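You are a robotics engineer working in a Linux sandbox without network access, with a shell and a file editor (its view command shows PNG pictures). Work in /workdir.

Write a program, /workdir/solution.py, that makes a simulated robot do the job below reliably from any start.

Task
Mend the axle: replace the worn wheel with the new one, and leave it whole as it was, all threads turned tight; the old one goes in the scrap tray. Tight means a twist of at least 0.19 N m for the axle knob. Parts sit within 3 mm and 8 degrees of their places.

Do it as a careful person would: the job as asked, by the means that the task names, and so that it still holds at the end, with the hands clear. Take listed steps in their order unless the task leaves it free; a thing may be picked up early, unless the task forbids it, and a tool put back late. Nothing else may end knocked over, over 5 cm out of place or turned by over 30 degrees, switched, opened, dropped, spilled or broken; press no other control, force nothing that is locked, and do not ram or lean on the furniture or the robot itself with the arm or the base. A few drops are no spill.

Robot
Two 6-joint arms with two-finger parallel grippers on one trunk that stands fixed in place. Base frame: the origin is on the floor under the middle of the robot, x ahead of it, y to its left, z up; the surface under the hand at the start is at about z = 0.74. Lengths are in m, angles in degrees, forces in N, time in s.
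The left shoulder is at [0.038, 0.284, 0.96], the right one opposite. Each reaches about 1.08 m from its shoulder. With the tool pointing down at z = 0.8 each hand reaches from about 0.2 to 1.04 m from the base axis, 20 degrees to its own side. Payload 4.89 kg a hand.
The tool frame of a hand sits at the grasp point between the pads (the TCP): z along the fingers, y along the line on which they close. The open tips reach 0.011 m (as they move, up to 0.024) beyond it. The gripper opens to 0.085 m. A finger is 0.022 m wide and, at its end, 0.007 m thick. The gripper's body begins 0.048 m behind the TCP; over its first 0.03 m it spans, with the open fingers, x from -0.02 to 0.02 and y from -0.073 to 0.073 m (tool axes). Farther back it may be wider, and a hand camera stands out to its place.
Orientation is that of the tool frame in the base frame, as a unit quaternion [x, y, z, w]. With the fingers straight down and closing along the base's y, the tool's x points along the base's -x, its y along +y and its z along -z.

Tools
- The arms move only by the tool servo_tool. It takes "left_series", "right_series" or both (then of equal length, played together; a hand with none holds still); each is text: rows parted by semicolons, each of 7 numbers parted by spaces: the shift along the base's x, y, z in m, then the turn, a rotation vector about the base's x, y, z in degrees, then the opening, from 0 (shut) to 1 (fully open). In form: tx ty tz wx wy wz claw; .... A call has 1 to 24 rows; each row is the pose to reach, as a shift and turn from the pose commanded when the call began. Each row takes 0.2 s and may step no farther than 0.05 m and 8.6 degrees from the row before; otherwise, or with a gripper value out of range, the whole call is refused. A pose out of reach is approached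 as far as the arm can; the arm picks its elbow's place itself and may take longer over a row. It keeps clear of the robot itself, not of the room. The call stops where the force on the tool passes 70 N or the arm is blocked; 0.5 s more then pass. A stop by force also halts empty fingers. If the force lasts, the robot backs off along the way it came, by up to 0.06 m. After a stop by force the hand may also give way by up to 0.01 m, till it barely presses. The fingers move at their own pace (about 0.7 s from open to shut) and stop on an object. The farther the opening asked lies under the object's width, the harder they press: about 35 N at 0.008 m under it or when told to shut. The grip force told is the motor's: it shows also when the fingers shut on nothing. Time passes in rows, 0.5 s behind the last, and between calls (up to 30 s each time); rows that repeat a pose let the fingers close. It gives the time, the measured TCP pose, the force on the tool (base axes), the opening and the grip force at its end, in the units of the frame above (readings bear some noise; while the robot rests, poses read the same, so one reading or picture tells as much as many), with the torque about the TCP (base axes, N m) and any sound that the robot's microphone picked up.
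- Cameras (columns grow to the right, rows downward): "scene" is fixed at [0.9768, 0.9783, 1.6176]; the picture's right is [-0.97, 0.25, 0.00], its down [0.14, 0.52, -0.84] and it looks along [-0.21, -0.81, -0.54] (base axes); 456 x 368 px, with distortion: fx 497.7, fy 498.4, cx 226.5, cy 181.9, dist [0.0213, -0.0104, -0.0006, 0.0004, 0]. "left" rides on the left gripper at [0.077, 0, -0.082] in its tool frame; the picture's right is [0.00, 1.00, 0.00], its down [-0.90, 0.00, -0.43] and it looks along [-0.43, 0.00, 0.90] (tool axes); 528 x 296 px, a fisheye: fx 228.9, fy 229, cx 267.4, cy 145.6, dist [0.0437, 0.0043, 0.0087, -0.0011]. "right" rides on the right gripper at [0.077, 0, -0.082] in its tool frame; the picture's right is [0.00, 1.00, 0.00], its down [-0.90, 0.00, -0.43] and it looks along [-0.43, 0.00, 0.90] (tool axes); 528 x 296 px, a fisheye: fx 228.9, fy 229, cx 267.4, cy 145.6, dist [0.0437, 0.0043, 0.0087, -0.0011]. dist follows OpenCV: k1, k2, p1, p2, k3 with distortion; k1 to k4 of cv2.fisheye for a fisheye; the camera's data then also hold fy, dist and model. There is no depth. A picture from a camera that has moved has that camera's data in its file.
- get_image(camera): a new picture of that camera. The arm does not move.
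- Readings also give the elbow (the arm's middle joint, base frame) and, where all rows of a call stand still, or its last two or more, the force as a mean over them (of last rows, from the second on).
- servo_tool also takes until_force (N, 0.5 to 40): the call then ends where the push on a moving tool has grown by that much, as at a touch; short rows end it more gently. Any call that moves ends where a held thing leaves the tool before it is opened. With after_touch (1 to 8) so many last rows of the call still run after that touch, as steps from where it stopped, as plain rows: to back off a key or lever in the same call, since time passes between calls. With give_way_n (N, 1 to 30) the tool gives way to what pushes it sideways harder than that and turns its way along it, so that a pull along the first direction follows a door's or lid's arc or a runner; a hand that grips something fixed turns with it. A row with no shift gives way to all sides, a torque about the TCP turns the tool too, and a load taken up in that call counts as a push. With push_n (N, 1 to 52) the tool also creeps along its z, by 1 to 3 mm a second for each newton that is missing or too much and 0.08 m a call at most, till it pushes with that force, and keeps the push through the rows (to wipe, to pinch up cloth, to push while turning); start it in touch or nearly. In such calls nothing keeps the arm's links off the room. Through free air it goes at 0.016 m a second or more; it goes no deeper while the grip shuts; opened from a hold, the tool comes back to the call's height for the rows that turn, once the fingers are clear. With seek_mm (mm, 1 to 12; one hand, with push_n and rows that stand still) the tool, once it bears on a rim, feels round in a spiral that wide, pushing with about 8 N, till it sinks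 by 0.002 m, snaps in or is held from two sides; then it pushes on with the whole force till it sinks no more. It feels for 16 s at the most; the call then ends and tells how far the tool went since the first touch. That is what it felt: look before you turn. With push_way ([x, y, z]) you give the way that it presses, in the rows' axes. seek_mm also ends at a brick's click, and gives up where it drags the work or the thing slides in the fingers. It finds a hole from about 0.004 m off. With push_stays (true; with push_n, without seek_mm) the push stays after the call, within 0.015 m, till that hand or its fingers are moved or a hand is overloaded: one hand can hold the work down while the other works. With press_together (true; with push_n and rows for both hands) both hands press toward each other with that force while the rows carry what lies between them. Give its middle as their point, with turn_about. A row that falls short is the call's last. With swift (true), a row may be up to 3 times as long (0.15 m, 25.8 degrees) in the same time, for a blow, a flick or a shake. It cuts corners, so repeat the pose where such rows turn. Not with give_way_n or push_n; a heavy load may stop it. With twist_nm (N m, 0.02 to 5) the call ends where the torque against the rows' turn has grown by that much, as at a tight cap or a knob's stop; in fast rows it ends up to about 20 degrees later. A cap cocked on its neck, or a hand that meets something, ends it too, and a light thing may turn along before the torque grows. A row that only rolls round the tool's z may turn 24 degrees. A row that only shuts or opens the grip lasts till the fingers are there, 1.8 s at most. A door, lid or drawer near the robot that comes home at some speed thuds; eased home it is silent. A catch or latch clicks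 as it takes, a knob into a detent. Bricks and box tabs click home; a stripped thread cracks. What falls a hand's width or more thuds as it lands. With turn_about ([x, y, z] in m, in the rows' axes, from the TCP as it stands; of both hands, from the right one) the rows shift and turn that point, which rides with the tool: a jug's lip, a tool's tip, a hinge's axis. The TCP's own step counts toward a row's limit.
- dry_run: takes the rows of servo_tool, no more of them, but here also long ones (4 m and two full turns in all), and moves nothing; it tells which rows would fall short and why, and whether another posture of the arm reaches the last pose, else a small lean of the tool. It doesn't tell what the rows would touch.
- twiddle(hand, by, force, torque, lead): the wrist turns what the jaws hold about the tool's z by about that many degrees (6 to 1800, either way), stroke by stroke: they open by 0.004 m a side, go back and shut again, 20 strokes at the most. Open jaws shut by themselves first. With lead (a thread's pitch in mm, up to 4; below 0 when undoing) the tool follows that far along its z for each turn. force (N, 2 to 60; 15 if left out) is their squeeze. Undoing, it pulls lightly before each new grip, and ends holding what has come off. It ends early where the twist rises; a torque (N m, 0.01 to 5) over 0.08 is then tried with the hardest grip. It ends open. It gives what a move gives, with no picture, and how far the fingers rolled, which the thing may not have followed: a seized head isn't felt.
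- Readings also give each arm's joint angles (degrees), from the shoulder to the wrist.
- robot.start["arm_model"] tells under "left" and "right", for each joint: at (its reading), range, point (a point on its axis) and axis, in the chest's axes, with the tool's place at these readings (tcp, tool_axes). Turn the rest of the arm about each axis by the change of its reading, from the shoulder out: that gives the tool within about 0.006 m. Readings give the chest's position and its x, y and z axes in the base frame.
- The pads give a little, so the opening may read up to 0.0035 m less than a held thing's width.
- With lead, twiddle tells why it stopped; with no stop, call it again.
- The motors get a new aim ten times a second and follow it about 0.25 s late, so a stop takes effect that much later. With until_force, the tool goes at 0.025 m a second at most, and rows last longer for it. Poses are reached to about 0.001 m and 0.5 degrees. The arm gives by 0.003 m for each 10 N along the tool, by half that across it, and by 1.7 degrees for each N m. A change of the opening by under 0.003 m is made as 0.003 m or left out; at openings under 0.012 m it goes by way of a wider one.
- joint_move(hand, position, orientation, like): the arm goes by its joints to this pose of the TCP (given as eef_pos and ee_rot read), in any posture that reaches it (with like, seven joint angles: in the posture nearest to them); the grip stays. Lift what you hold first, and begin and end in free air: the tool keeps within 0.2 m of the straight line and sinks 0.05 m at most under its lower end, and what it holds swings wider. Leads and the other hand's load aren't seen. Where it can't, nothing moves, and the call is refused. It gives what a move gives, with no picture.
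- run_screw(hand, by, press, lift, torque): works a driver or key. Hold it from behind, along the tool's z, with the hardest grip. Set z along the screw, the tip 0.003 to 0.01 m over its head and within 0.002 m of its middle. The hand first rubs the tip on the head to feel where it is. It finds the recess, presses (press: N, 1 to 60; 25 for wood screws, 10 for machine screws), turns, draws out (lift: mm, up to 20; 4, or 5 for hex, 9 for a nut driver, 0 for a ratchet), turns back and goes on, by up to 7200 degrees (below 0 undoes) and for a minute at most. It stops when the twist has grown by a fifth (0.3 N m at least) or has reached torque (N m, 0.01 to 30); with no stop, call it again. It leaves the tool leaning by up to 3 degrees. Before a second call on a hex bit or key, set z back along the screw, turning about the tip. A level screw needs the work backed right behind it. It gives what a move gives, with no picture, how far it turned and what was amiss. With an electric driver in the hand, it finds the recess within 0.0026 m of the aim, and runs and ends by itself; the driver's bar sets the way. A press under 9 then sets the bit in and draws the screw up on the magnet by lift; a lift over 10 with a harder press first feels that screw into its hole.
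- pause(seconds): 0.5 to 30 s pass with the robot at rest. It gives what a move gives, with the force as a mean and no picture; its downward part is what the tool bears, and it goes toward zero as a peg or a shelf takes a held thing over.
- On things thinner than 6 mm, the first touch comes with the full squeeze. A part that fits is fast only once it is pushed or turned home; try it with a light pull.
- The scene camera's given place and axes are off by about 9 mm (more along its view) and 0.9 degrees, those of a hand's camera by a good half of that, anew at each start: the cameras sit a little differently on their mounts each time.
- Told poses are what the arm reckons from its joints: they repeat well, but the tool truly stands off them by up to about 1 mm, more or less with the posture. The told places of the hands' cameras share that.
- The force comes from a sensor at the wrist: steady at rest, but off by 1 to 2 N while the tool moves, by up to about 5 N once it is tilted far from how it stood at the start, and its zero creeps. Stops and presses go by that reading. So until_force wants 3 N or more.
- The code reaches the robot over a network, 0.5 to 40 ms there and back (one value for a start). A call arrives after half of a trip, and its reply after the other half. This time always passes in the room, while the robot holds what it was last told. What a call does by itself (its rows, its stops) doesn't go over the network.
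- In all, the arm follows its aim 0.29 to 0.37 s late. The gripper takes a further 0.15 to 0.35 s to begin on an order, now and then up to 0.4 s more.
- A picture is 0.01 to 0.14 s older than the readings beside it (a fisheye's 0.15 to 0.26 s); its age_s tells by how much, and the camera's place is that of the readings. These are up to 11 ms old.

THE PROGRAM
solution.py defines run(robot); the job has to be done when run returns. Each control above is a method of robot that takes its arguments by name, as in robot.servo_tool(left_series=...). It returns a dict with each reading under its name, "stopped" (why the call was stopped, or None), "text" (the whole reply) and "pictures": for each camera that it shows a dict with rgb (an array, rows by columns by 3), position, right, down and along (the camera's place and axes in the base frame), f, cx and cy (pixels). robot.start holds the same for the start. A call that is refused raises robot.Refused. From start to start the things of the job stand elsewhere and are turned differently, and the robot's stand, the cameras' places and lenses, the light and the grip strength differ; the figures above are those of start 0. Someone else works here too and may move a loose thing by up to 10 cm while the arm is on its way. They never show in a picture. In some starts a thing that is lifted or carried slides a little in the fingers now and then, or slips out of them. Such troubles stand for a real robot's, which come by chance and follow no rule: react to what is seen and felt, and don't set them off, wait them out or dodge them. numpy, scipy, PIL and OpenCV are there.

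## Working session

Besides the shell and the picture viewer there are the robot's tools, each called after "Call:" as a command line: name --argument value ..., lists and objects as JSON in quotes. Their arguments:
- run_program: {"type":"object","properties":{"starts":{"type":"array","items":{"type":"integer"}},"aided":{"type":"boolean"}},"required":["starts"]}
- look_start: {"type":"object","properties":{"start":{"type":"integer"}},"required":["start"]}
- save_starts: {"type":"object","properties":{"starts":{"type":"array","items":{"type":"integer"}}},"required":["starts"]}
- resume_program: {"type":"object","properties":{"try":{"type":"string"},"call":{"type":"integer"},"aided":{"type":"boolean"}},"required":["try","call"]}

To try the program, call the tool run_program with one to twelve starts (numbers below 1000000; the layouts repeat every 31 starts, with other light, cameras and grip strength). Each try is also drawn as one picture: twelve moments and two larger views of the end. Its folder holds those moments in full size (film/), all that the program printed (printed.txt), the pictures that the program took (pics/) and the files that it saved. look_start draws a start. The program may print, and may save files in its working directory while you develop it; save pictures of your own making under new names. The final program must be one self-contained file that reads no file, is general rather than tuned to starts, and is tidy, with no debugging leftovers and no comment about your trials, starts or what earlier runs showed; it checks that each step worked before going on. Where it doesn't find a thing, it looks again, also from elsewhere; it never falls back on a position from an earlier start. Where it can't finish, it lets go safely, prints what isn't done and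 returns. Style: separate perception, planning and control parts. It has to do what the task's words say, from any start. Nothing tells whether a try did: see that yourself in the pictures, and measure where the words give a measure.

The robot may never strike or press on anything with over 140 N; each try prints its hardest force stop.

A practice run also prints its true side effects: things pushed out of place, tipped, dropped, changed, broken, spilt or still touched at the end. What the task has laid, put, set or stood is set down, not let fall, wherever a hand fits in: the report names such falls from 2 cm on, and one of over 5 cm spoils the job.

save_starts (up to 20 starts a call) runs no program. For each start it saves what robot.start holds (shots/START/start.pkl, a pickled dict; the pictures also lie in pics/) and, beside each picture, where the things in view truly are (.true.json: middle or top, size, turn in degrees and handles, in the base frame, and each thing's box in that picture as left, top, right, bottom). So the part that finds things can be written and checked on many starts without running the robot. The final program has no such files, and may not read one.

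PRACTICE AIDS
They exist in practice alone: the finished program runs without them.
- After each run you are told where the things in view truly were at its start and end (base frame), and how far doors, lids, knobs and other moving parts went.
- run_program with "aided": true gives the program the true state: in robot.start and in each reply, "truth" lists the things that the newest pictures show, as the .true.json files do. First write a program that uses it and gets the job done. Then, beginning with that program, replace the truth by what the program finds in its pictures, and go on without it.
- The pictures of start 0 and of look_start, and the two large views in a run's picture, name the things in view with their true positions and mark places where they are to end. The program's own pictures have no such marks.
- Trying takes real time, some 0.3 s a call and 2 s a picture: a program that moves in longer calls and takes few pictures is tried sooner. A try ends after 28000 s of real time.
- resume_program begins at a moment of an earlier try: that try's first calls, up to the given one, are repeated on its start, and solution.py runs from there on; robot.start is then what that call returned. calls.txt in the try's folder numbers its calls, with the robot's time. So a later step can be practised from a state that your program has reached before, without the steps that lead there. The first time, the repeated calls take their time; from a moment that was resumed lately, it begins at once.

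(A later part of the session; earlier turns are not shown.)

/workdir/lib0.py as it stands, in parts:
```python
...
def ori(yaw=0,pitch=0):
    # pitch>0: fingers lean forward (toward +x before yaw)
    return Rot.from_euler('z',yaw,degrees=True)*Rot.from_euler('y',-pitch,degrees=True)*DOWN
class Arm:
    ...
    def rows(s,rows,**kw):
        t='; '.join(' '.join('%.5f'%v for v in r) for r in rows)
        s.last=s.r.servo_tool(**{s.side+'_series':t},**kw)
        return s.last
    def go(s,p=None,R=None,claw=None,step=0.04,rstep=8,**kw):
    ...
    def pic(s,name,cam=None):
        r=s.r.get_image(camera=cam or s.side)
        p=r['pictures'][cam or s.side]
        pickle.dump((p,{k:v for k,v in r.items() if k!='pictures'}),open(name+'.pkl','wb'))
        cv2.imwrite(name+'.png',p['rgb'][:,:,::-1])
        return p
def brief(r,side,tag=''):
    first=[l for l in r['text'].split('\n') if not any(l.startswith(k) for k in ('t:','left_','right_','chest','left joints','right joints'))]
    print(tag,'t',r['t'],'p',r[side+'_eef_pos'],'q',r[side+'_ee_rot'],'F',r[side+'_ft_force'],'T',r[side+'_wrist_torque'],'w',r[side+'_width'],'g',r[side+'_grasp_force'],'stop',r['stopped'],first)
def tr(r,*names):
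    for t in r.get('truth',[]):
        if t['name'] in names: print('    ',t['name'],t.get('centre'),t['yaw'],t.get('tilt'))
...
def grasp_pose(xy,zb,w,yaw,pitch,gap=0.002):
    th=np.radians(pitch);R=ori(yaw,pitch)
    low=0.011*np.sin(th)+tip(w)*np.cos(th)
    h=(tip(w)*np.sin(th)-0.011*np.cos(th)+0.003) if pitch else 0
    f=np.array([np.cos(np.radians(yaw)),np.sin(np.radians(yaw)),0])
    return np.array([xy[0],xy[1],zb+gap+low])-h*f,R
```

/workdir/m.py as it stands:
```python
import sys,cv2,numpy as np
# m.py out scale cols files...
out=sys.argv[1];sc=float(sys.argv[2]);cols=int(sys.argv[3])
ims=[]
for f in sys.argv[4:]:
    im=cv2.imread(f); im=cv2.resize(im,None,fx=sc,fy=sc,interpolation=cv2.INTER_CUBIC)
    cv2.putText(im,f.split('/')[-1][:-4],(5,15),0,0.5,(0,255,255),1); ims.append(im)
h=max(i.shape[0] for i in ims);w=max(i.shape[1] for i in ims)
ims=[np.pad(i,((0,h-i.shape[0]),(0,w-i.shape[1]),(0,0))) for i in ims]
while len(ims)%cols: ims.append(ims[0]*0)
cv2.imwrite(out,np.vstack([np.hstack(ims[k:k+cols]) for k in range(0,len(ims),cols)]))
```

Call:
resume_program --try "005_start5" --call 22 --aided true

```text
start 5: the program ran to its end; ended at 352 s after 97 calls; force stops 0; side effects: none; picture: runs/006_start5/film.png
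truly, at the start (base frame, m): wheel middle [0.6, 0.2, 0.789], turned -90.0 degrees; wheel middle [0.476, 0.061, 0.749], turned 3.0 degrees; long spacer middle [0.6, 0.2, 0.844], turned -90.0 degrees; wheel middle [0.6, 0.2, 0.867], turned -90.0 degrees; wheel middle [0.6, 0.2, 0.899], turned -90.0 degrees; axle knob middle [0.6, 0.2, 0.918], turned -90.0 degrees; worn wheel middle [0.6, 0.2, 0.821], turned -90.0 degrees; scrap tray top [0.623, -0.121, 0.744], turned -72.0 degrees; scrap tray middle [0.623, -0.121, 0.755], turned -72.0 degrees
truly, at the end (base frame, m): wheel middle [0.6, 0.2, 0.789], turned -90.0 degrees; short spacer middle [0.6, 0.2, 0.805], turned -90.0 degrees; wheel middle [0.476, 0.061, 0.749], turned 3.0 degrees; long spacer middle [0.601, 0.469, 0.754], turned -90.0 degrees; wheel middle [0.7, 0.36, 0.749], turned -91.0 degrees; short spacer middle [0.5, 0.45, 0.747], turned -90.0 degrees; wheel middle [0.6, 0.36, 0.749], turned -90.0 degrees; axle knob middle [0.5, 0.359, 0.748], turned -87.0 degrees; worn wheel middle [0.45, 0.2, 0.749], turned -90.0 degrees; scrap tray top [0.623, -0.121, 0.744], turned -72.0 degrees; axle leaflet middle [0.846, 0.137, 0.873], turned -95.0 degrees; scrap tray middle [0.623, -0.121, 0.755], turned -72.0 degrees
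0.204, 0.8379] q [0.365, 0.88, -0.119, 0.279] F [0.5, -0.4, 1.0] T [0.15, 0.09, 0.09] w 0.0718 g 0.0 stop None []
grip t 330.0 p [0.5966, 0.2041, 0.8378] q [0.365, 0.88, -0.119, 0.279] F [0.4, 0.0, 1.0] T [0.12, 0.08, 0.08] w 0.0514 g 35.5 stop None []
lifted t 341.3 p [0.595, 0.2044, 0.9547] q [0.366, 0.881, -0.115, 0.277] F [0.5, -0.9, -0.1] T [0.2, 0.04, 0.1] w 0.0514 g 36.0 stop None []
touch worn t 346.0 p [0.4461, 0.204, 0.7664] q [0.366, 0.88, -0.113, 0.28] F [1.4, -0.5, 2.0] T [0.2, 0.18, 0.07] w 0.0514 g 36.2 stop stopped in row 5 (left hand): the force on the tool changed by as much as was asked; the commanded pose now lies on the row's line, as far along as the tool got ["stopped in row 5 (left hand): the force on the tool changed by as much as was asked; the commanded pose now lies on the row's line, as far along as the tool got"]
   expected z 0.7652834032230287
[{'name': 'wheel', 'centre': [0.6, 0.2, 0.789], 'size': [0.052, 0.051, 0.018], 'yaw': -90.0, 'tilt': 0, 'foot_top_z': [0.78, 0.798]}, {'name': 'short spacer', 'centre': [0.6, 0.2, 0.805], 'size': [0.022, 0.022, 0.014], 'yaw': -90.0, 'tilt': 0, 'foot_top_z': [0.798, 0.812]}, {'name': 'wheel', 'centre': [0.476, 0.061, 0.749], 'size': [0.052, 0.051, 0.018], 'yaw': 3.0, 'tilt': 0, 'foot_top_z': [0.74, 0.758]}, {'name': 'long spacer', 'centre': [0.601, 0.469, 0.754], 'size': [0.022, 0.022, 0.028], 'yaw': -90.0, 'tilt': 0, 'foot_top_z': [0.74, 0.768]}, {'name': 'wheel', 'centre': [0.7, 0.36, 0.749], 'size': [0.052, 0.051, 0.018], 'yaw': -91.0, 'tilt': 0, 'foot_top_z': [0.74, 0.758]}, {'name': 'short spacer', 'centre': [0.5, 0.45, 0.747], 'size': [0.022, 0.022, 0.014], 'yaw': -90.0, 'tilt': 0, 'foot_top_z': [0.74, 0.754]}, {'name': 'wheel', 'centre': [0.6, 0.36, 0.749], 'size': [0.052, 0.051, 0.018], 'yaw':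 -90.0, 'tilt': 0, 'foot_top_z': [0.74, 0.758]}, {'name': 'axle knob', 'centre': [0.5, 0.359, 0.748], 'size': [0.034, 0.034, 0.017], 'yaw': -87.0, 'tilt': 0, 'foot_top_z': [0.74, 0.757]}, {'name': 'worn wheel', 'centre': [0.45, 0.2, 0.749], 'size': [0.052, 0.051, 0.018], 'yaw': -90.0, 'tilt': 0, 'foot_top_z': [0.74, 0.758]}, {'name': 'scrap tray', 'top': [0.623, -0.121, 0.744], 'size': [0.12, 0.1], 'yaw': -72.0}, {'name': 'axle leaflet', 'centre': [0.846, 0.137, 0.873], 'size': [0.42, 0.193, 0.265], 'yaw': -95.0, 'tilt': 0, 'foot_top_z': [0.74, 1.005]}, {'name': 'scrap tray', 'centre': [0.623, -0.121, 0.755], 'size': [0.13, 0.11, 0.03], 'yaw': -72.0, 'tilt': 0, 'foot_top_z': [0.74, 0.77]}]
```

```bash
cd /workdir; D=runs/006_start5; cut -c1-170 $D/printed.txt | head -40; python3 m.py v/a.png 1.2 3 $D/d_w3_{grip,lift,put}.png $D/d_ss_{at,lift,put}.png $D/d_w2_{above,grip,lift}.png $D/d_ls_{above,lift,put_up}.png;  python3 m.py v/b.png 1.7 2 $D/d_look.png $D/d_all.png $D/d_worn_lift.png $D/d_worn_put_up.png
```

```text
touch knob t 255.0 p [0.5002, 0.3597, 0.765] q [0.0, 1.0, 0.002, -0.001] F [0.7, 0.3, 1.1] T [-0.1, 0.04, 0.03] w 0.034 g 35.2 stop stopped in row 5 (left hand): the forc
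   expected z 0.7653382640840131
at w3 t 262.4 p [0.6001, 0.2006, 0.9128] q [0.0, 1.0, -0.001, -0.001] F [0.4, 0.3, 0.5] T [-0.07, 0.03, 0.03] w 0.0725 g 0.0 stop None []
grip t 263.9 p [0.6001, 0.2005, 0.9131] q [0.0, 1.0, -0.001, -0.001] F [0.1, 0.1, 1.3] T [0.0, -0.01, 0.02] w 0.0522 g 36.3 stop None []
lifted t 265.4 p [0.5995, 0.1996, 0.9527] q [0.0, 1.0, -0.001, -0.001] F [0.2, 0.0, -0.4] T [-0.04, 0.03, 0.03] w 0.0522 g 36.0 stop None []
touch w3 t 270.3 p [0.5999, 0.36, 0.7633] q [0.0, 1.0, -0.001, 0.0] F [0.7, -0.1, 1.3] T [0.0, 0.03, 0.05] w 0.0522 g 35.3 stop stopped in row 5 (left hand): the force on
   expected z 0.7627215040742532
at ss t 277.7 p [0.6001, 0.1999, 0.9024] q [0.0, 1.0, 0.0, -0.001] F [0.1, 0.1, 0.8] T [-0.03, 0.02, 0.04] w 0.0422 g 0.0 stop None []
grip t 279.0 p [0.6001, 0.1999, 0.9023] q [0.0, 1.0, 0.0, -0.001] F [0.1, 0.2, 0.8] T [-0.04, 0.01, 0.04] w 0.0218 g 36.1 stop None []
lifted t 280.9 p [0.5998, 0.2, 0.9564] q [0.0, 1.0, 0.0, -0.002] F [0.2, 0.4, -0.2] T [-0.08, 0.01, 0.01] w 0.0218 g 35.9 stop None []
touch ss t 286.3 p [0.4998, 0.4503, 0.7665] q [0.0, 1.0, 0.0, 0.001] F [0.5, 0.1, 0.9] T [-0.04, 0.03, 0.03] w 0.0218 g 35.9 stop stopped in row 5 (left hand): the force 
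   expected z 0.7662363520850167
at w2 t 294.3 p [0.5957, 0.2042, 0.8827] q [0.363, 0.881, -0.118, 0.279] F [0.4, -0.5, 0.9] T [0.19, 0.09, 0.11] w 0.0722 g 0.1 stop None []
grip t 295.8 p [0.5956, 0.2043, 0.8828] q [0.363, 0.881, -0.118, 0.279] F [0.4, -0.6, 1.1] T [0.19, 0.07, 0.12] w 0.0514 g 36.0 stop None []
lifted t 298.1 p [0.596, 0.2042, 0.9551] q [0.364, 0.882, -0.115, 0.276] F [0.5, -0.6, -0.4] T [0.12, 0.04, 0.06] w 0.0514 g 35.3 stop None []
touch w2 t 303.2 p [0.6963, 0.3644, 0.765] q [0.366, 0.88, -0.116, 0.278] F [0.9, -0.9, 2.1] T [0.22, 0.09, 0.08] w 0.0514 g 35.5 stop stopped in row 5 (left hand): the f
   expected z 0.7652834032230287
at ls t 310.9 p [0.595, 0.205, 0.8587] q [0.367, 0.88, -0.116, 0.278] F [0.8, -0.7, 1.4] T [0.21, 0.14, 0.11] w 0.0425 g 0.1 stop None []
grip t 312.2 p [0.5948, 0.2062, 0.8588] q [0.367, 0.88, -0.116, 0.278] F [0.8, -0.9, 1.4] T [0.26, 0.14, 0.11] w 0.0218 g 36.2 stop None []
lifted t 314.9 p [0.5944, 0.2053, 0.9578] q [0.362, 0.883, -0.117, 0.275] F [0.2, -0.3, 0.1] T [0.1, 0.04, 0.06] w 0.0218 g 35.9 stop None []
touch ls t 320.3 p [0.5946, 0.476, 0.7689] q [0.367, 0.88, -0.114, 0.28] F [0.8, -0.5, 2.0] T [0.19, 0.12, 0.1] w 0.0218 g 35.8 stop stopped in row 5 (left hand): the for
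   expected z 0.7681625981564107
at worn t 328.5 p [0.5966, 0.204, 0.8379] q [0.365, 0.88, -0.119, 0.279] F [0.5, -0.4, 1.0] T [0.15, 0.09, 0.09] w 0.0718 g 0.0 stop None []
grip t 330.0 p [0.5966, 0.2041, 0.8378] q [0.365, 0.88, -0.119, 0.279] F [0.4, 0.0, 1.0] T [0.12, 0.08, 0.08] w 0.0514 g 35.5 stop None []
lifted t 341.3 p [0.595, 0.2044, 0.9547] q [0.366, 0.881, -0.115, 0.277] F [0.5, -0.9, -0.1] T [0.2, 0.04, 0.1] w 0.0514 g 36.0 stop None []
touch worn t 346.0 p [0.4461, 0.204, 0.7664] q [0.366, 0.88, -0.113, 0.28] F [1.4, -0.5, 2.0] T [0.2, 0.18, 0.07] w 0.0514 g 36.2 stop stopped in row 5 (left hand): the f
   expected z 0.7652834032230287
[{'name': 'wheel', 'centre': [0.6, 0.2, 0.789], 'size': [0.052, 0.051, 0.018], 'yaw': -90.0, 'tilt': 0, 'foot_top_z': [0.78, 0.798]}, {'name': 'short spacer', 'centre': [
```

View /workdir/v/a.png

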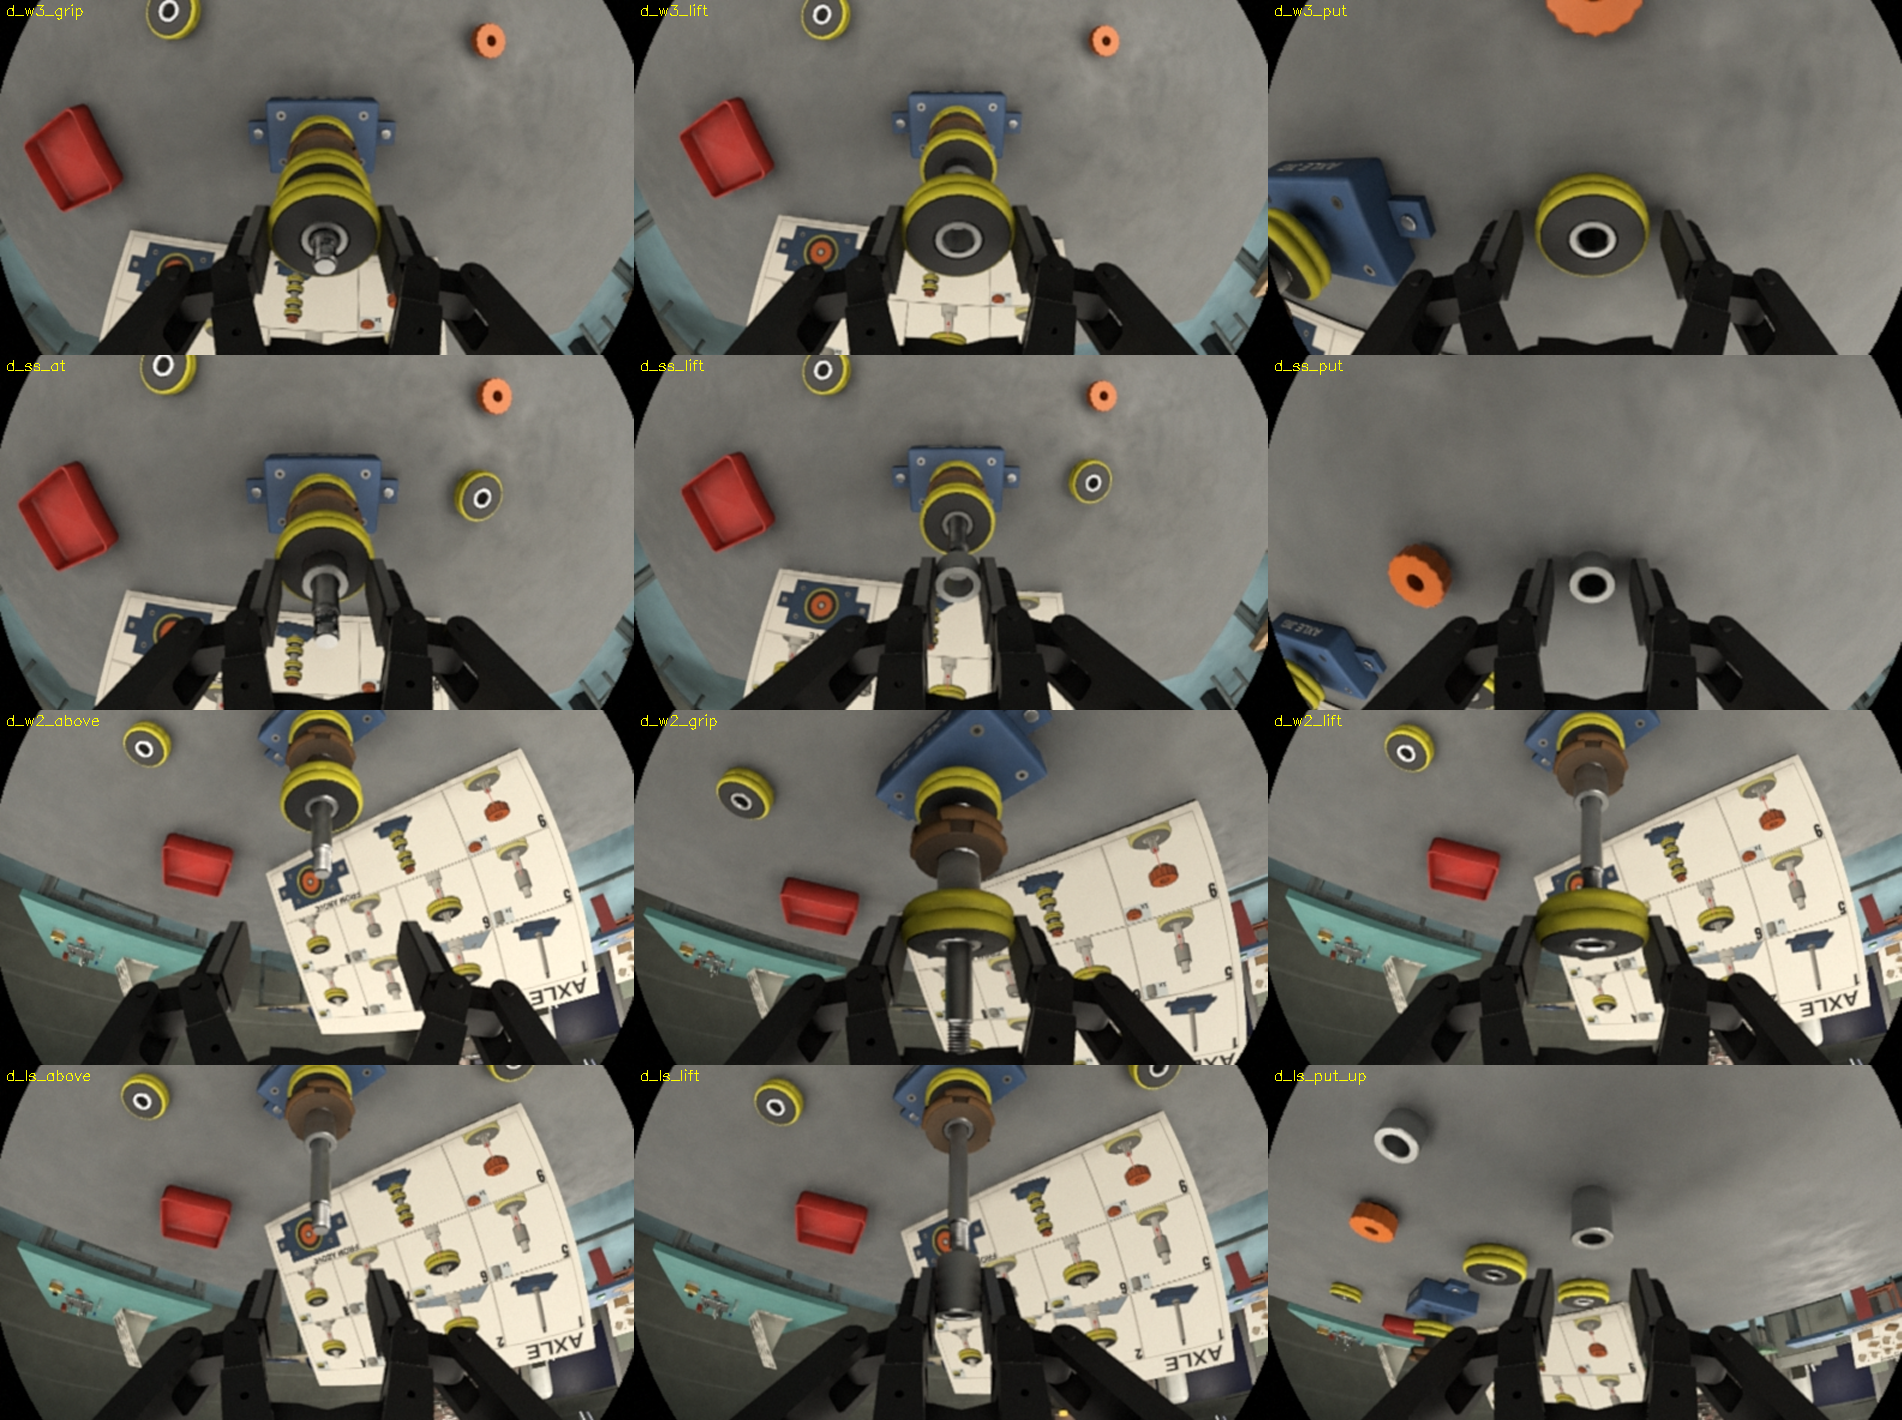

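View /workdir/v/b.png

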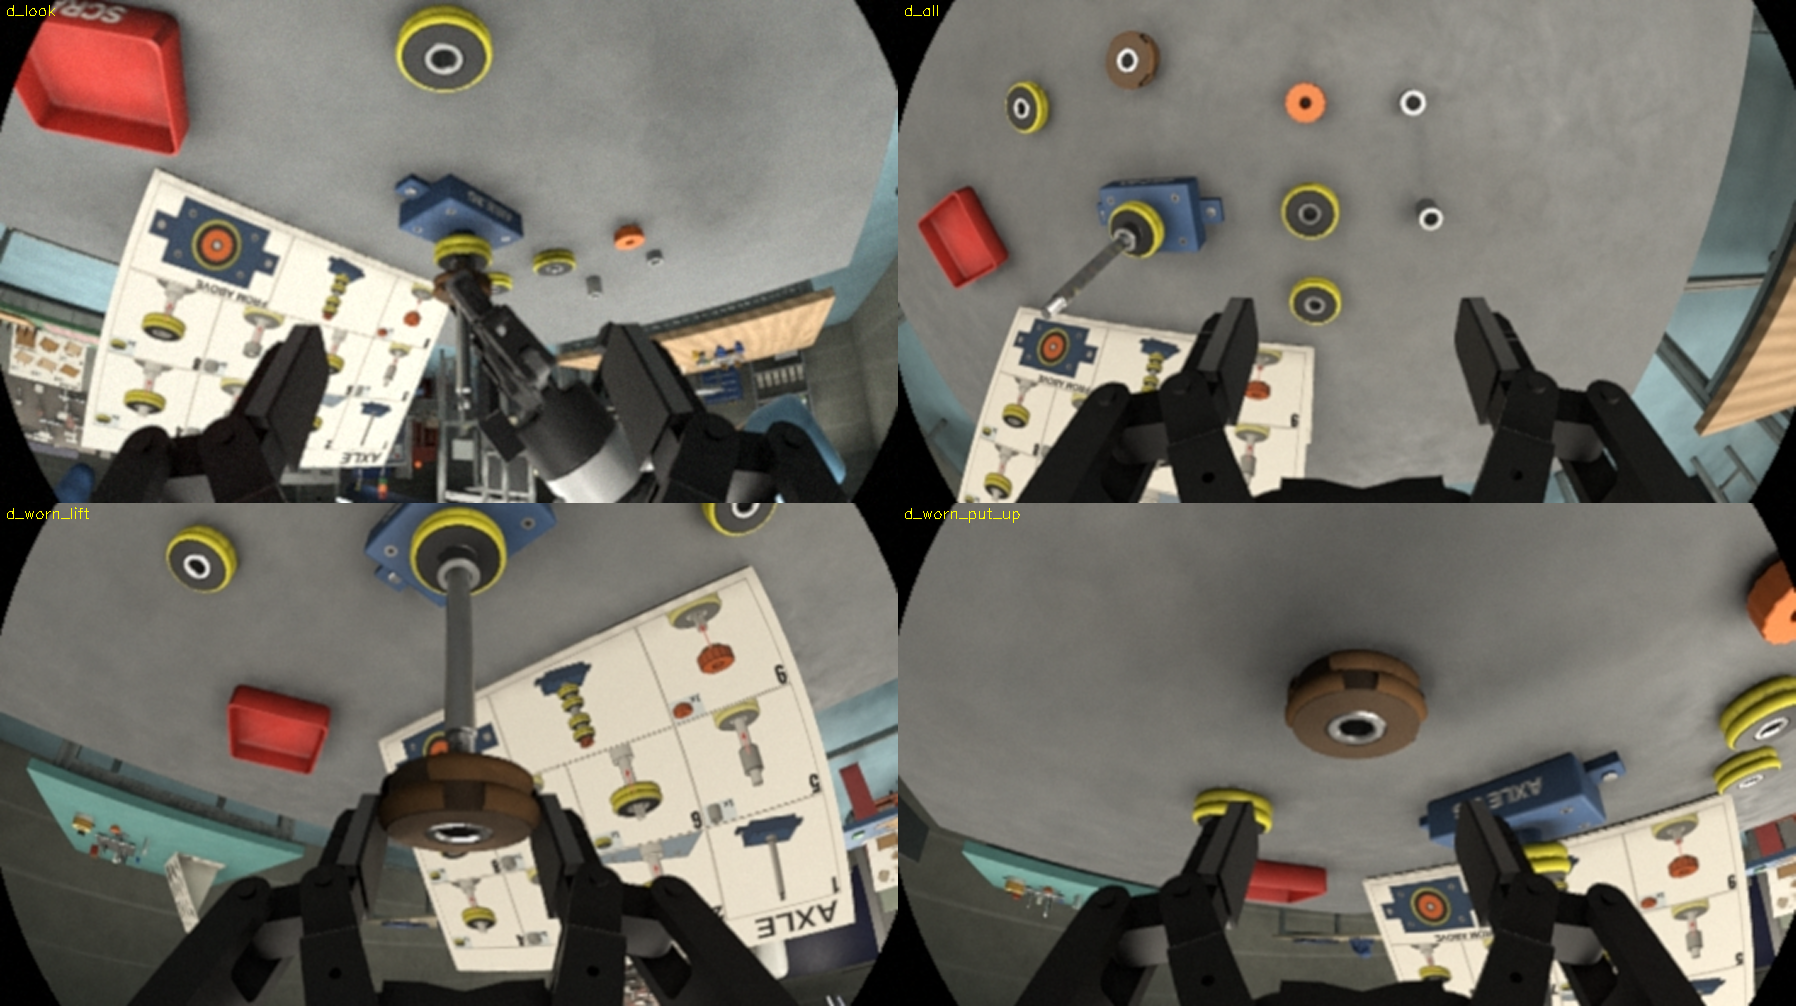

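```bash
cd /workdir; python3 - <<'E'
s=open('lib0.py').read()
s=s.replace("'stop',r['stopped'],first)","[f[:150] for f in first])").replace(",'q',r[side+'_ee_rot']","")
open('lib0.py','w').write(s)
E
cat lib0.py > solution.py; cat >> solution.py <<'E'
def run(robot):
    L=Arm(robot,'left'); L.last=robot.pause(seconds=0.5); L.claw=1
    A=np.array((0.6,0.2)); B=lambda r,t:brief(r,'left',t)
    def pick(xy,w,yaw,pitch,name):
        p,R=grasp_pose(xy,0.74,w,yaw,pitch)
        L.go([p[0],p[1],0.97],R,claw=(w+0.02)/0.085); L.go(p+[0,0,0.06],R); L.pic('e_%s_over'%name); L.go(p+[0,0,0.003],R); L.go(p,R); L.pic('e_%s_at'%name)
        B(L.go(claw=(w-0.012)/0.085),'grip'); L.pic('e_%s_grip'%name)
        L.go([p[0],p[1],0.97],R)
    def probe(w,yaw,pitch,offs,deep):
        for off in offs:
            p,R=grasp_pose(A+np.array(off)/1000,0.93,w,yaw,pitch)
            L.go(p,R); L.go(p,R)
            r=L.go(p-[0,0,deep],R,step=0.003,until_force=4)
            print(off,'bottom z %.4f'%(0.93+L.p[2]-p[2]),np.round((L.p-p)[:2]*1000,1),r['left_ft_force'],bool(r['stopped']))
            L.go([*L.p[:2],p[2]],step=0.01)
    pick((0.476,0.061),0.052,-45,35,'new')
    probe(0.052,-45,35,[(0,0),(1,0),(2,0),(3,0),(-1,0),(-2,0),(-3,0),(0,1),(0,2),(0,3),(0,-1),(0,-2),(0,-3),(4,0)],0.04)
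    p,R=grasp_pose(A+[0.003,0.002],0.927,0.052,-45,35); L.go(p,R); L.pic('e_new_pre')
    B(L.rows([[0,0,0,0,0,0,L.claw]]*3,push_n=8,seek_mm=6,push_way=[0,0,-1]),'seek'); print(L.last['text'][:600])
    print('bottom',0.927+L.p[2]-p[2]); L.pic('e_new_seek')
E
```

```text
(no output)
```

Call:
resume_program --try "006_start5" --call 97 --aided true

```text
start 5: the program ran to its end; ended at 450 s after 70 calls; force stops 5, the hardest at 104 N; side effects: none; picture: runs/007_start5/film.png
truly, at the start (base frame, m): wheel middle [0.6, 0.2, 0.789], turned -90.0 degrees; wheel middle [0.476, 0.061, 0.749], turned 3.0 degrees; long spacer middle [0.6, 0.2, 0.844], turned -90.0 degrees; wheel middle [0.6, 0.2, 0.867], turned -90.0 degrees; wheel middle [0.6, 0.2, 0.899], turned -90.0 degrees; axle knob middle [0.6, 0.2, 0.918], turned -90.0 degrees; worn wheel middle [0.6, 0.2, 0.821], turned -90.0 degrees; scrap tray top [0.623, -0.121, 0.744], turned -72.0 degrees; scrap tray middle [0.623, -0.121, 0.755], turned -72.0 degrees
truly, at the end (base frame, m): wheel middle [0.6, 0.2, 0.789], turned -90.0 degrees; short spacer middle [0.6, 0.2, 0.805], turned -90.0 degrees; wheel middle [0.476, 0.061, 0.749], turned 3.0 degrees; wheel middle [0.701, 0.359, 0.749], turned -92.0 degrees; short spacer middle [0.5, 0.45, 0.747], turned -76.0 degrees; wheel middle [0.6, 0.36, 0.749], turned -90.0 degrees; axle knob middle [0.5, 0.359, 0.748], turned -79.0 degrees; worn wheel middle [0.6, 0.2, 0.821], turned -90.0 degrees; scrap tray top [0.623, -0.121, 0.744], turned -72.0 degrees; axle leaflet middle [0.846, 0.137, 0.873], turned -95.0 degrees; scrap tray middle [0.623, -0.121, 0.755], turned -72.0 degrees
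grip t 339.1 p [0.5835, 0.1907, 0.8671] F [21.8, 49.2, 16.6] T [-0.16, -0.07, 0.86] w 0.0488 g 30.6 ['stops so far: 4, the hardest at 93 N']
(0, 0) bottom z 0.8895 [ 0.4 -0.3] [1.1, -0.6, 1.5] False
(1, 0) bottom z 0.8906 [0.4 0. ] [0.1, -0.2, 1.1] False
(2, 0) bottom z 0.8904 [-0.3 -0.4] [0.4, -0.6, 1.3] False
(3, 0) bottom z 0.8893 [-0.1 -0.1] [0.4, -0.3, 1.6] False
(-1, 0) bottom z 0.8900 [ 0.4 -0.8] [0.5, -0.9, 1.4] False
(-2, 0) bottom z 0.8901 [ 0.2 -0.4] [0.4, -0.1, 1.7] False
(-3, 0) bottom z 0.8899 [-0.   0.3] [0.1, -0.8, 1.5] False
(0, 1) bottom z 0.8898 [ 0.2 -0.1] [0.4, -0.6, 1.5] False
(0, 2) bottom z 0.8900 [-0.1  0. ] [-0.2, -0.7, 1.4] False
(0, 3) bottom z 0.8894 [ 0.6 -0.1] [0.6, -0.8, 1.9] False
(0, -1) bottom z 0.8906 [0.1 0. ] [0.2, -0.8, 1.3] False
(0, -2) bottom z 0.8898 [ 0.1 -0.1] [0.9, -0.9, 1.6] False
(0, -3) bottom z 0.8899 [-0.3 -0.7] [0.1, -0.5, 1.5] False
(4, 0) bottom z 0.8903 [0.1 0.5] [0.5, -0.9, 1.3] False
seek t 449.6 p [0.5987, 0.2063, 0.8721] F [0.5, -0.6, 1.7] T [0.24, 0.13, 0.09] w 0.0396 g 0.2 ['stops so far: 5, the hardest at 104 N']
t: 449.6
left_eef_pos: [0.5987, 0.2063, 0.8721]
left_ee_rot: [0.365, 0.881, -0.115, 0.278]
left_ft_force: [0.5, -0.6, 1.7]
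left_mean force: [0.55, -0.64, 1.66]
left_wrist_torque: [0.24, 0.13, 0.09]
left_width: 0.0396
left_grasp_force: 0.2
left_joint angles: [-2.4, 19.2, 0.0, 129.3, 173.8, 65.0, -41.7]
left_elbow: [0.1999, 0.419, 1.361]
right_eef_pos: [0.5442, -0.1331, 1.1115]
right_ee_rot: [0.0, 1.0, 0.0, -0.001]
right_ft_force: [-0.2, 0.3, -0.6]
right_mean force: [-0.14, 0.53, -0.27]
right_wrist_torque: [-0.05, -0.01, -0.01]
right_width: 0.0851
right_grasp_force: 0.0
right_joint angles: [16.9
bottom 0.8468165967769714
```

```bash
cd /workdir; tail -3 runs/006_start5/calls.txt; sed -n 96,98p runs/006_start5/calls.txt
```

```text
117 352.5 s servo_tool
118 352.5 s get_image
119 352.5 s get_image
96 326.4 s get_image
97 328.5 s servo_tool
98 328.5 s get_image
```

Call:
resume_program --try "006_start5" --call 117 --aided true

```text
start 5: the program ran to its end; ended at 444 s after 70 calls; force stops 0; side effects: wa wheel1 is still touched; picture: runs/008_start5/film.png
truly, at the start (base frame, m): wheel middle [0.6, 0.2, 0.789], turned -90.0 degrees; wheel middle [0.476, 0.061, 0.749], turned 3.0 degrees; long spacer middle [0.6, 0.2, 0.844], turned -90.0 degrees; wheel middle [0.6, 0.2, 0.867], turned -90.0 degrees; wheel middle [0.6, 0.2, 0.899], turned -90.0 degrees; axle knob middle [0.6, 0.2, 0.918], turned -90.0 degrees; worn wheel middle [0.6, 0.2, 0.821], turned -90.0 degrees; scrap tray top [0.623, -0.121, 0.744], turned -72.0 degrees; scrap tray middle [0.623, -0.121, 0.755], turned -72.0 degrees
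truly, at the end (base frame, m): wheel middle [0.6, 0.2, 0.789], turned -90.0 degrees; short spacer middle [0.6, 0.2, 0.805], turned -90.0 degrees; wheel middle [0.6, 0.2, 0.856], turned 4.0 degrees; long spacer middle [0.6, 0.47, 0.754], turned -90.0 degrees; wheel middle [0.701, 0.359, 0.749], turned -92.0 degrees; short spacer middle [0.5, 0.45, 0.747], turned -76.0 degrees; wheel middle [0.6, 0.36, 0.749], turned -90.0 degrees; axle knob middle [0.5, 0.359, 0.748], turned -79.0 degrees; worn wheel middle [0.45, 0.199, 0.749], turned -90.0 degrees; scrap tray top [0.623, -0.121, 0.744], turned -72.0 degrees; axle leaflet middle [0.846, 0.137, 0.873], turned -95.0 degrees; scrap tray middle [0.623, -0.121, 0.755], turned -72.0 degrees
grip t 360.4 p [0.4719, 0.0654, 0.7656] F [0.4, -0.4, 1.3] T [0.19, 0.07, 0.1] w 0.0511 g 34.8 []
(0, 0) bottom z 0.9080 [ 0.3 -0.5] [0.7, 0.2, 0.9] True
(1, 0) bottom z 0.9076 [-0.3  0.2] [0.5, -0.7, 0.7] True
(2, 0) bottom z 0.9223 [-0.   0.1] [0.2, -0.4, 0.5] True
(3, 0) bottom z 0.9231 [-0.3  0.1] [-0.1, -0.7, 1.4] True
(-1, 0) bottom z 0.9076 [0.3 0.3] [0.7, -0.5, 0.2] True
(-2, 0) bottom z 0.9074 [1.3 0.3] [3.5, 0.1, -0.5] True
(-3, 0) bottom z 0.9230 [0.5 0.4] [2.5, -0.4, 1.6] True
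(0, 1) bottom z 0.8902 [-0.  0.] [0.1, -3.1, 1.9] False
(0, 2) bottom z 0.9076 [-0.3 -0.9] [1.5, -4.0, -0.4] True
(0, 3) bottom z 0.9216 [ 0.3 -0.5] [0.0, -3.7, -0.5] True
(0, -1) bottom z 0.9081 [0.6 0.6] [0.6, -0.2, 0.4] True
(0, -2) bottom z 0.9085 [0.5 0.7] [0.5, -0.2, 1.2] True
(0, -3) bottom z 0.9222 [-0.2  1.5] [0.1, 1.7, -0.2] True
(4, 0) bottom z 0.9241 [-0.1 -0.1] [0.6, -1.0, 2.7] True
seek t 444.5 p [0.5965, 0.2048, 0.8725] F [0.6, -0.2, 1.6] T [0.21, 0.18, 0.06] w 0.0511 g 34.4 ['the left tool went since the first touch: [-0.0031, -0.0012, -0.077]']
t: 444.5
left_eef_pos: [0.5965, 0.2048, 0.8725]
left_ee_rot: [0.366, 0.881, -0.117, 0.274]
left_ft_force: [0.6, -0.2, 1.6]
left_mean force: [0.16, -0.86, 2.54]
left_wrist_torque: [0.21, 0.18, 0.06]
left_width: 0.0511
left_grasp_force: 34.4
left_joint angles: [-2.3, 18.8, 0.0, 129.2, 172.9, 65.0, -41.8]
left_elbow: [0.197, 0.418, 1.362]
right_eef_pos: [0.42, -0.2995, 1.0995]
right_ee_rot: [-0.001, 1.0, -0.001, -0.002]
right_ft_force: [-0.4, 0.3, 0.1]
right_mean force: [-0.18, 0.56, 0.08]
right_wrist_torque: [-0.04, -0.05, 0.01]
right_width: 0.0851
right_grasp_force: 0.1
right_joint angles: [-2.
bottom 0.8472165967769714
```

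```bash
cd /workdir; tail -2 runs/008_start5/calls.txt; cat lib0.py > solution.py; cat >> solution.py <<'E'
def run(robot):
    L=Arm(robot,'left'); L.last=robot.pause(seconds=0.5); L.claw=0.04/0.085
    A=np.array((0.6,0.2)); B=lambda r,t:brief(r,'left',t)
    def pick(xy,w,yaw,pitch,name):
        p,R=grasp_pose(xy,0.74,w,yaw,pitch)
        L.go([p[0],p[1],0.97],R,claw=(w+0.02)/0.085); L.go(p+[0,0,0.06],R); L.pic('e_%s_over'%name); L.go(p+[0,0,0.003],R); L.go(p,R); L.pic('e_%s_at'%name)
        B(L.go(claw=(w-0.012)/0.085),'grip'); L.pic('e_%s_grip'%name)
        L.go([p[0],p[1],0.97],R)
    def seat(w):
        B(L.go(L.p-[0,0,0.05],step=0.005,until_force=6),'seat')
        L.go(claw=(w+0.016)/0.085); L.go([*L.p[:2],0.97])
    seat(0.052)
    for name,zb,w,yaw,pitch,spot,off in (('ls',0.83,0.022,-45,35,(0.6,0.47),(0.002,-0.002)),('w2',0.858,0.052,-45,35,(0.701,0.359),(0,0)),('ss',0.876,0.022,0,0,(0.5,0.45),(0.003,0)),('w3',0.89,0.052,0,0,(0.6,0.36),(0.001,0)),('knob',0.909,0.034,0,0,(0.5,0.359),(0.001,0.001))):
        pick(spot,w,yaw,pitch,name)
        p,R=grasp_pose(A+off,0.927,w,yaw,pitch); L.go([p[0],p[1],0.97],R); L.go(p,R); L.pic('e_%s_pre'%name)
        B(L.rows([[0,0,0,0,0,0,L.claw]]*3,push_n=6,seek_mm=5,push_way=[0,0,-1]),'seek '+name)
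        print('bottom',0.927+L.p[2]-p[2],np.round((L.p-p)[:2]*1000,1))
        if name!='knob': seat(w)
    L.pic('e_knob_on')
E
```

```text
186 444.5 s servo_tool
187 444.5 s get_image
```

Call:
resume_program --try "008_start5" --call 187 --aided true

```text
start 5: the program ran to its end; ended at 571 s after 82 calls; force stops 0; side effects: wa knob is still touched; picture: runs/009_start5/film.png
truly, at the start (base frame, m): wheel middle [0.6, 0.2, 0.789], turned -90.0 degrees; wheel middle [0.476, 0.061, 0.749], turned 3.0 degrees; long spacer middle [0.6, 0.2, 0.844], turned -90.0 degrees; wheel middle [0.6, 0.2, 0.867], turned -90.0 degrees; wheel middle [0.6, 0.2, 0.899], turned -90.0 degrees; axle knob middle [0.6, 0.2, 0.918], turned -90.0 degrees; worn wheel middle [0.6, 0.2, 0.821], turned -90.0 degrees; scrap tray top [0.623, -0.121, 0.744], turned -72.0 degrees; scrap tray middle [0.623, -0.121, 0.755], turned -72.0 degrees
truly, at the end (base frame, m): wheel middle [0.6, 0.2, 0.789], turned -90.0 degrees; wheel middle [0.6, 0.2, 0.821], turned 4.0 degrees; long spacer middle [0.6, 0.2, 0.844], turned -90.0 degrees; wheel middle [0.6, 0.2, 0.867], turned -92.0 degrees; short spacer middle [0.6, 0.2, 0.883], turned -68.0 degrees; wheel middle [0.6, 0.2, 0.899], turned -90.0 degrees; axle knob middle [0.6, 0.2, 0.927], turned -78.0 degrees; worn wheel middle [0.45, 0.199, 0.749], turned -90.0 degrees; scrap tray top [0.623, -0.121, 0.744], turned -72.0 degrees; axle leaflet middle [0.846, 0.137, 0.873], turned -95.0 degrees; scrap tray middle [0.623, -0.121, 0.755], turned -72.0 degrees
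 along as th"]
grip t 484.2 p [0.6962, 0.3635, 0.765] F [0.4, -0.1, 1.3] T [0.13, 0.08, 0.06] w 0.0511 g 35.6 []
seek w2 t 500.3 p [0.596, 0.2052, 0.8828] F [0.4, -1.9, 1.7] T [0.18, 0.03, 0.11] w 0.0511 g 35.6 ['the left tool went since the first touch: [0.0003, 0.0011, 0.0]', 'stopped in row 3 (left hand): it sank and bears again, or is held from two sides; the commanded pose is now the measured one']
bottom 0.8575165967769713 [0.2 1. ]
seat t 501.3 p [0.5961, 0.2051, 0.8827] F [0.5, -0.9, 2.1] T [0.16, 0.05, 0.09] w 0.0511 g 35.3 ["stopped in row 3 (left hand): the force on the tool changed by as much as was asked; the commanded pose now lies on the row's line, as far along as th"]
grip t 511.2 p [0.5005, 0.4497, 0.7663] F [0.0, 0.3, 0.5] T [-0.06, -0.01, 0.05] w 0.0211 g 34.8 []
seek ss t 524.1 p [0.601, 0.2006, 0.9025] F [0.0, 1.0, 1.4] T [-0.14, 0.02, 0.03] w 0.0204 g 31.9 ['the left tool went since the first touch: [-0.0009, 0.0001, -0.0313]', 'stopped in row 3 (left hand): it sank and bears again, or is held from two sides; the commanded pose is now the measured one']
bottom 0.8762636479149831 [-2.   0.6]
seat t 525.1 p [0.6011, 0.2006, 0.9021] F [0.0, 0.9, 1.3] T [-0.16, 0.0, 0.03] w 0.0204 g 32.8 ["stopped in row 3 (left hand): the force on the tool changed by as much as was asked; the commanded pose now lies on the row's line, as far along as th"]
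grip t 535.1 p [0.6003, 0.3599, 0.7628] F [0.4, 0.1, 0.9] T [-0.05, 0.04, 0.04] w 0.0522 g 36.0 []
seek w3 t 550.0 p [0.6016, 0.2008, 0.9125] F [-1.1, 0.2, 0.6] T [-0.06, -0.02, 0.02] w 0.0522 g 35.6 ['the left tool went since the first touch: [0.0, 0.0002, 0.0001]', 'stopped in row 3 (left hand): it sank and bears again, or is held from two sides; the commanded pose is now the measured one']
bottom 0.8897784959257469 [0.6 0.8]
seat t 551.0 p [0.6016, 0.2008, 0.9125] F [-0.4, -0.1, 1.1] T [-0.04, 0.0, 0.01] w 0.0522 g 35.6 ["stopped in row 3 (left hand): the force on the tool changed by as much as was asked; the commanded pose now lies on the row's line, as far along as th"]
grip t 560.0 p [0.5003, 0.359, 0.7656] F [0.2, 0.5, 0.4] T [-0.07, 0.03, 0.05] w 0.0333 g 36.2 []
seek knob t 570.9 p [0.6006, 0.2005, 0.9437] F [0.3, 1.0, 0.7] T [-0.14, 0.02, 0.03] w 0.0333 g 35.6 ['the left tool went since the first touch: [-0.0001, -0.0001, 0.0]', 'stopped in row 3 (left hand): it sank and bears again, or is held from two sides; the commanded pose is now the measured one']
bottom 0.9183617359159869 [-0.4 -0.5]
```

```bash
cd /workdir; tail -2 runs/009_start5/calls.txt; cut -c1-260 runs/009_start5/printed.txt | head -6; cat lib0.py > solution.py; cat >> solution.py <<'E'
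def run(robot):
    L=Arm(robot,'left'); L.last=robot.pause(seconds=0.5); L.claw=0.022/0.085
    A=np.array((0.6,0.2)); B=lambda r,t:brief(r,'left',t)
    for i in range(5):
        t=time.time()
        r=robot.twiddle(hand='left',by=720,force=15,lead=1.5,torque=0.3); L.last=r; B(r,'tw'); print(r['left_ee_rot'],time.time()-t)
        r2=robot.get_image(camera='scene'); tr(r2,'axle knob')
        if r['stopped']: break
    L.pic('f_tight')
    L.claw=0.6
    L.go([0.6003,0.2003,0.9335],ori())
    B(L.go(claw=0.25),'grip')
    for k in range(8):
        r=L.rows([[0,0,0,0,0,-0.5*j,L.claw] for j in (1,2,2,2)],twist_nm=0.3); B(r,'roll'); print(L.R.as_euler('zyx',degrees=True))
        if r['stopped'] or r['left_wrist_torque'][2]>0.3: break
E
```

```text
268 570.9 s servo_tool
269 570.9 s get_image
seat t 448.0 p [0.5962, 0.2046, 0.8377] F [-0.4, -0.5, 1.0] T [0.19, 0.05, 0.1] w 0.0511 g 34.3 ["stopped in row 10 (left hand): the force on the tool changed by as much as was asked; the commanded pose now lies on the row's line, as far along as t"]
grip t 457.8 p [0.5939, 0.4758, 0.7685] F [0.7, -0.6, 1.5] T [0.23, 0.14, 0.09] w 0.0218 g 36.0 []
seek ls t 472.8 p [0.5943, 0.2055, 0.8798] F [-0.2, 0.0, 1.3] T [0.15, 0.04, 0.1] w 0.0218 g 35.6 ['the left tool went since the first touch: [-0.002, 0.0021, -0.0725]']
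bottom 0.8516374018435892 [-2.1  1.9]
seat t 474.7 p [0.5948, 0.2056, 0.8585] F [-0.2, -0.8, 2.4] T [0.22, 0.11, 0.08] w 0.0218 g 35.5 ["stopped in row 7 (left hand): the force on the tool changed by as much as was asked; the commanded pose now lies on the row's line, as far along as th"]
grip t 484.2 p [0.6962, 0.3635, 0.765] F [0.4, -0.1, 1.3] T [0.13, 0.08, 0.06] w 0.0511 g 35.6 []
```

Call:
resume_program --try "009_start5" --call 269 --aided true

```text
start 5: the program ran to its end; ended at 751 s after 11 calls; force stops 0; side effects: wa knob is still touched; picture: runs/010_start5/film.png
truly, at the start (base frame, m): wheel middle [0.6, 0.2, 0.789], turned -90.0 degrees; wheel middle [0.476, 0.061, 0.749], turned 3.0 degrees; long spacer middle [0.6, 0.2, 0.844], turned -90.0 degrees; wheel middle [0.6, 0.2, 0.867], turned -90.0 degrees; wheel middle [0.6, 0.2, 0.899], turned -90.0 degrees; axle knob middle [0.6, 0.2, 0.918], turned -90.0 degrees; worn wheel middle [0.6, 0.2, 0.821], turned -90.0 degrees; scrap tray top [0.623, -0.121, 0.744], turned -72.0 degrees; scrap tray middle [0.623, -0.121, 0.755], turned -72.0 degrees
truly, at the end (base frame, m): wheel middle [0.6, 0.2, 0.789], turned -90.0 degrees; wheel middle [0.6, 0.2, 0.821], turned 4.0 degrees; long spacer middle [0.6, 0.2, 0.844], turned -90.0 degrees; wheel middle [0.6, 0.2, 0.867], turned -95.0 degrees; short spacer middle [0.6, 0.2, 0.883], turned -68.0 degrees; wheel middle [0.6, 0.2, 0.899], turned -90.0 degrees; axle knob middle [0.6, 0.2, 0.918], turned -74.0 degrees; worn wheel middle [0.45, 0.199, 0.749], turned -90.0 degrees; scrap tray top [0.623, -0.121, 0.744], turned -72.0 degrees; axle leaflet middle [0.846, 0.137, 0.873], turned -95.0 degrees; scrap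 tray middle [0.623, -0.121, 0.755], turned -72.0 degrees
tw t 626.0 p [0.5991, 0.2002, 0.942] F [0.3, 0.0, 0.2] T [0.0, 0.04, 0.05] w 0.0488 g 0.0 ['fingers rolled: 720.0', 'strokes: 6']
[-0.005, 1.0, 0.005, 0.004] 62.06777620315552
     axle knob [0.6, 0.2, 0.924] -75.0 0
tw t 682.9 p [0.5998, 0.2003, 0.9406] F [0.5, 0.0, 0.5] T [-0.01, 0.06, 0.02] w 0.0488 g 0.1 ['fingers rolled: 720.0', 'strokes: 6']
[-0.01, 1.0, 0.005, 0.005] 62.48304605484009
     axle knob [0.6, 0.2, 0.921] -74.0 0
tw t 747.1 p [0.5999, 0.2, 0.9391] F [1.2, 0.7, 0.2] T [-0.11, 0.18, 0.03] w 0.0492 g 0.2 ['fingers rolled: 700.0', 'strokes: 7', 'stopped: the twist at the wrist rose to the torque asked for']
[-0.025, 1.0, 0.012, 0.006] 67.47128963470459
     axle knob [0.6, 0.2, 0.918] -74.0 0
grip t 750.0 p [0.6007, 0.2003, 0.9337] F [1.6, 1.0, 1.1] T [-0.02, 0.09, 0.03] w 0.0329 g 35.2 []
roll t 751.2 p [0.6007, 0.2003, 0.9337] F [0.7, 0.4, 0.7] T [-0.04, 0.06, 0.03] w 0.0329 g 35.5 ['stopped in row 4 (left hand): the torque grew by the amount asked; the commanded pose is now the measured one']
[-1.79656112e+02 -1.14246603e-01 -1.79885066e+02]
```

```bash
cd /workdir; tail -2 runs/010_start5/calls.txt; cat lib0.py > solution.py; cat >> solution.py <<'E'
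def run(robot):
    L=Arm(robot,'left'); L.last=robot.pause(seconds=0.5); L.claw=0.25
    B=lambda r,t:brief(r,'left',t)
    def yaw(): 
        x=L.R.apply([-1,0,0]); return np.degrees(np.arctan2(x[1],x[0]))
    def roll(a,n=1,**kw):
        r=L.rows([[0,0,0,0,0,a*k/n,L.claw] for k in range(1,n+1)],**kw)
        print('%.1f'%yaw(),r['left_wrist_torque'][2],r['left_ft_force'],r['left_width'],[l[:60] for l in r['text'].split('\n') if 'sound' in l or 'heard' in l or 'stopped' in l]); return r
    print('undo')
    for k in range(8): roll(1)
    for k in range(4): roll(5)
    print('tighten')
    for k in range(5): roll(-4)
    for k in range(45):
        r=roll(-2)
        if abs(r['left_wrist_torque'][2])>1.3: break
    print(r['text'])
E
```

```text
279 750.0 s servo_tool
280 751.2 s servo_tool
```

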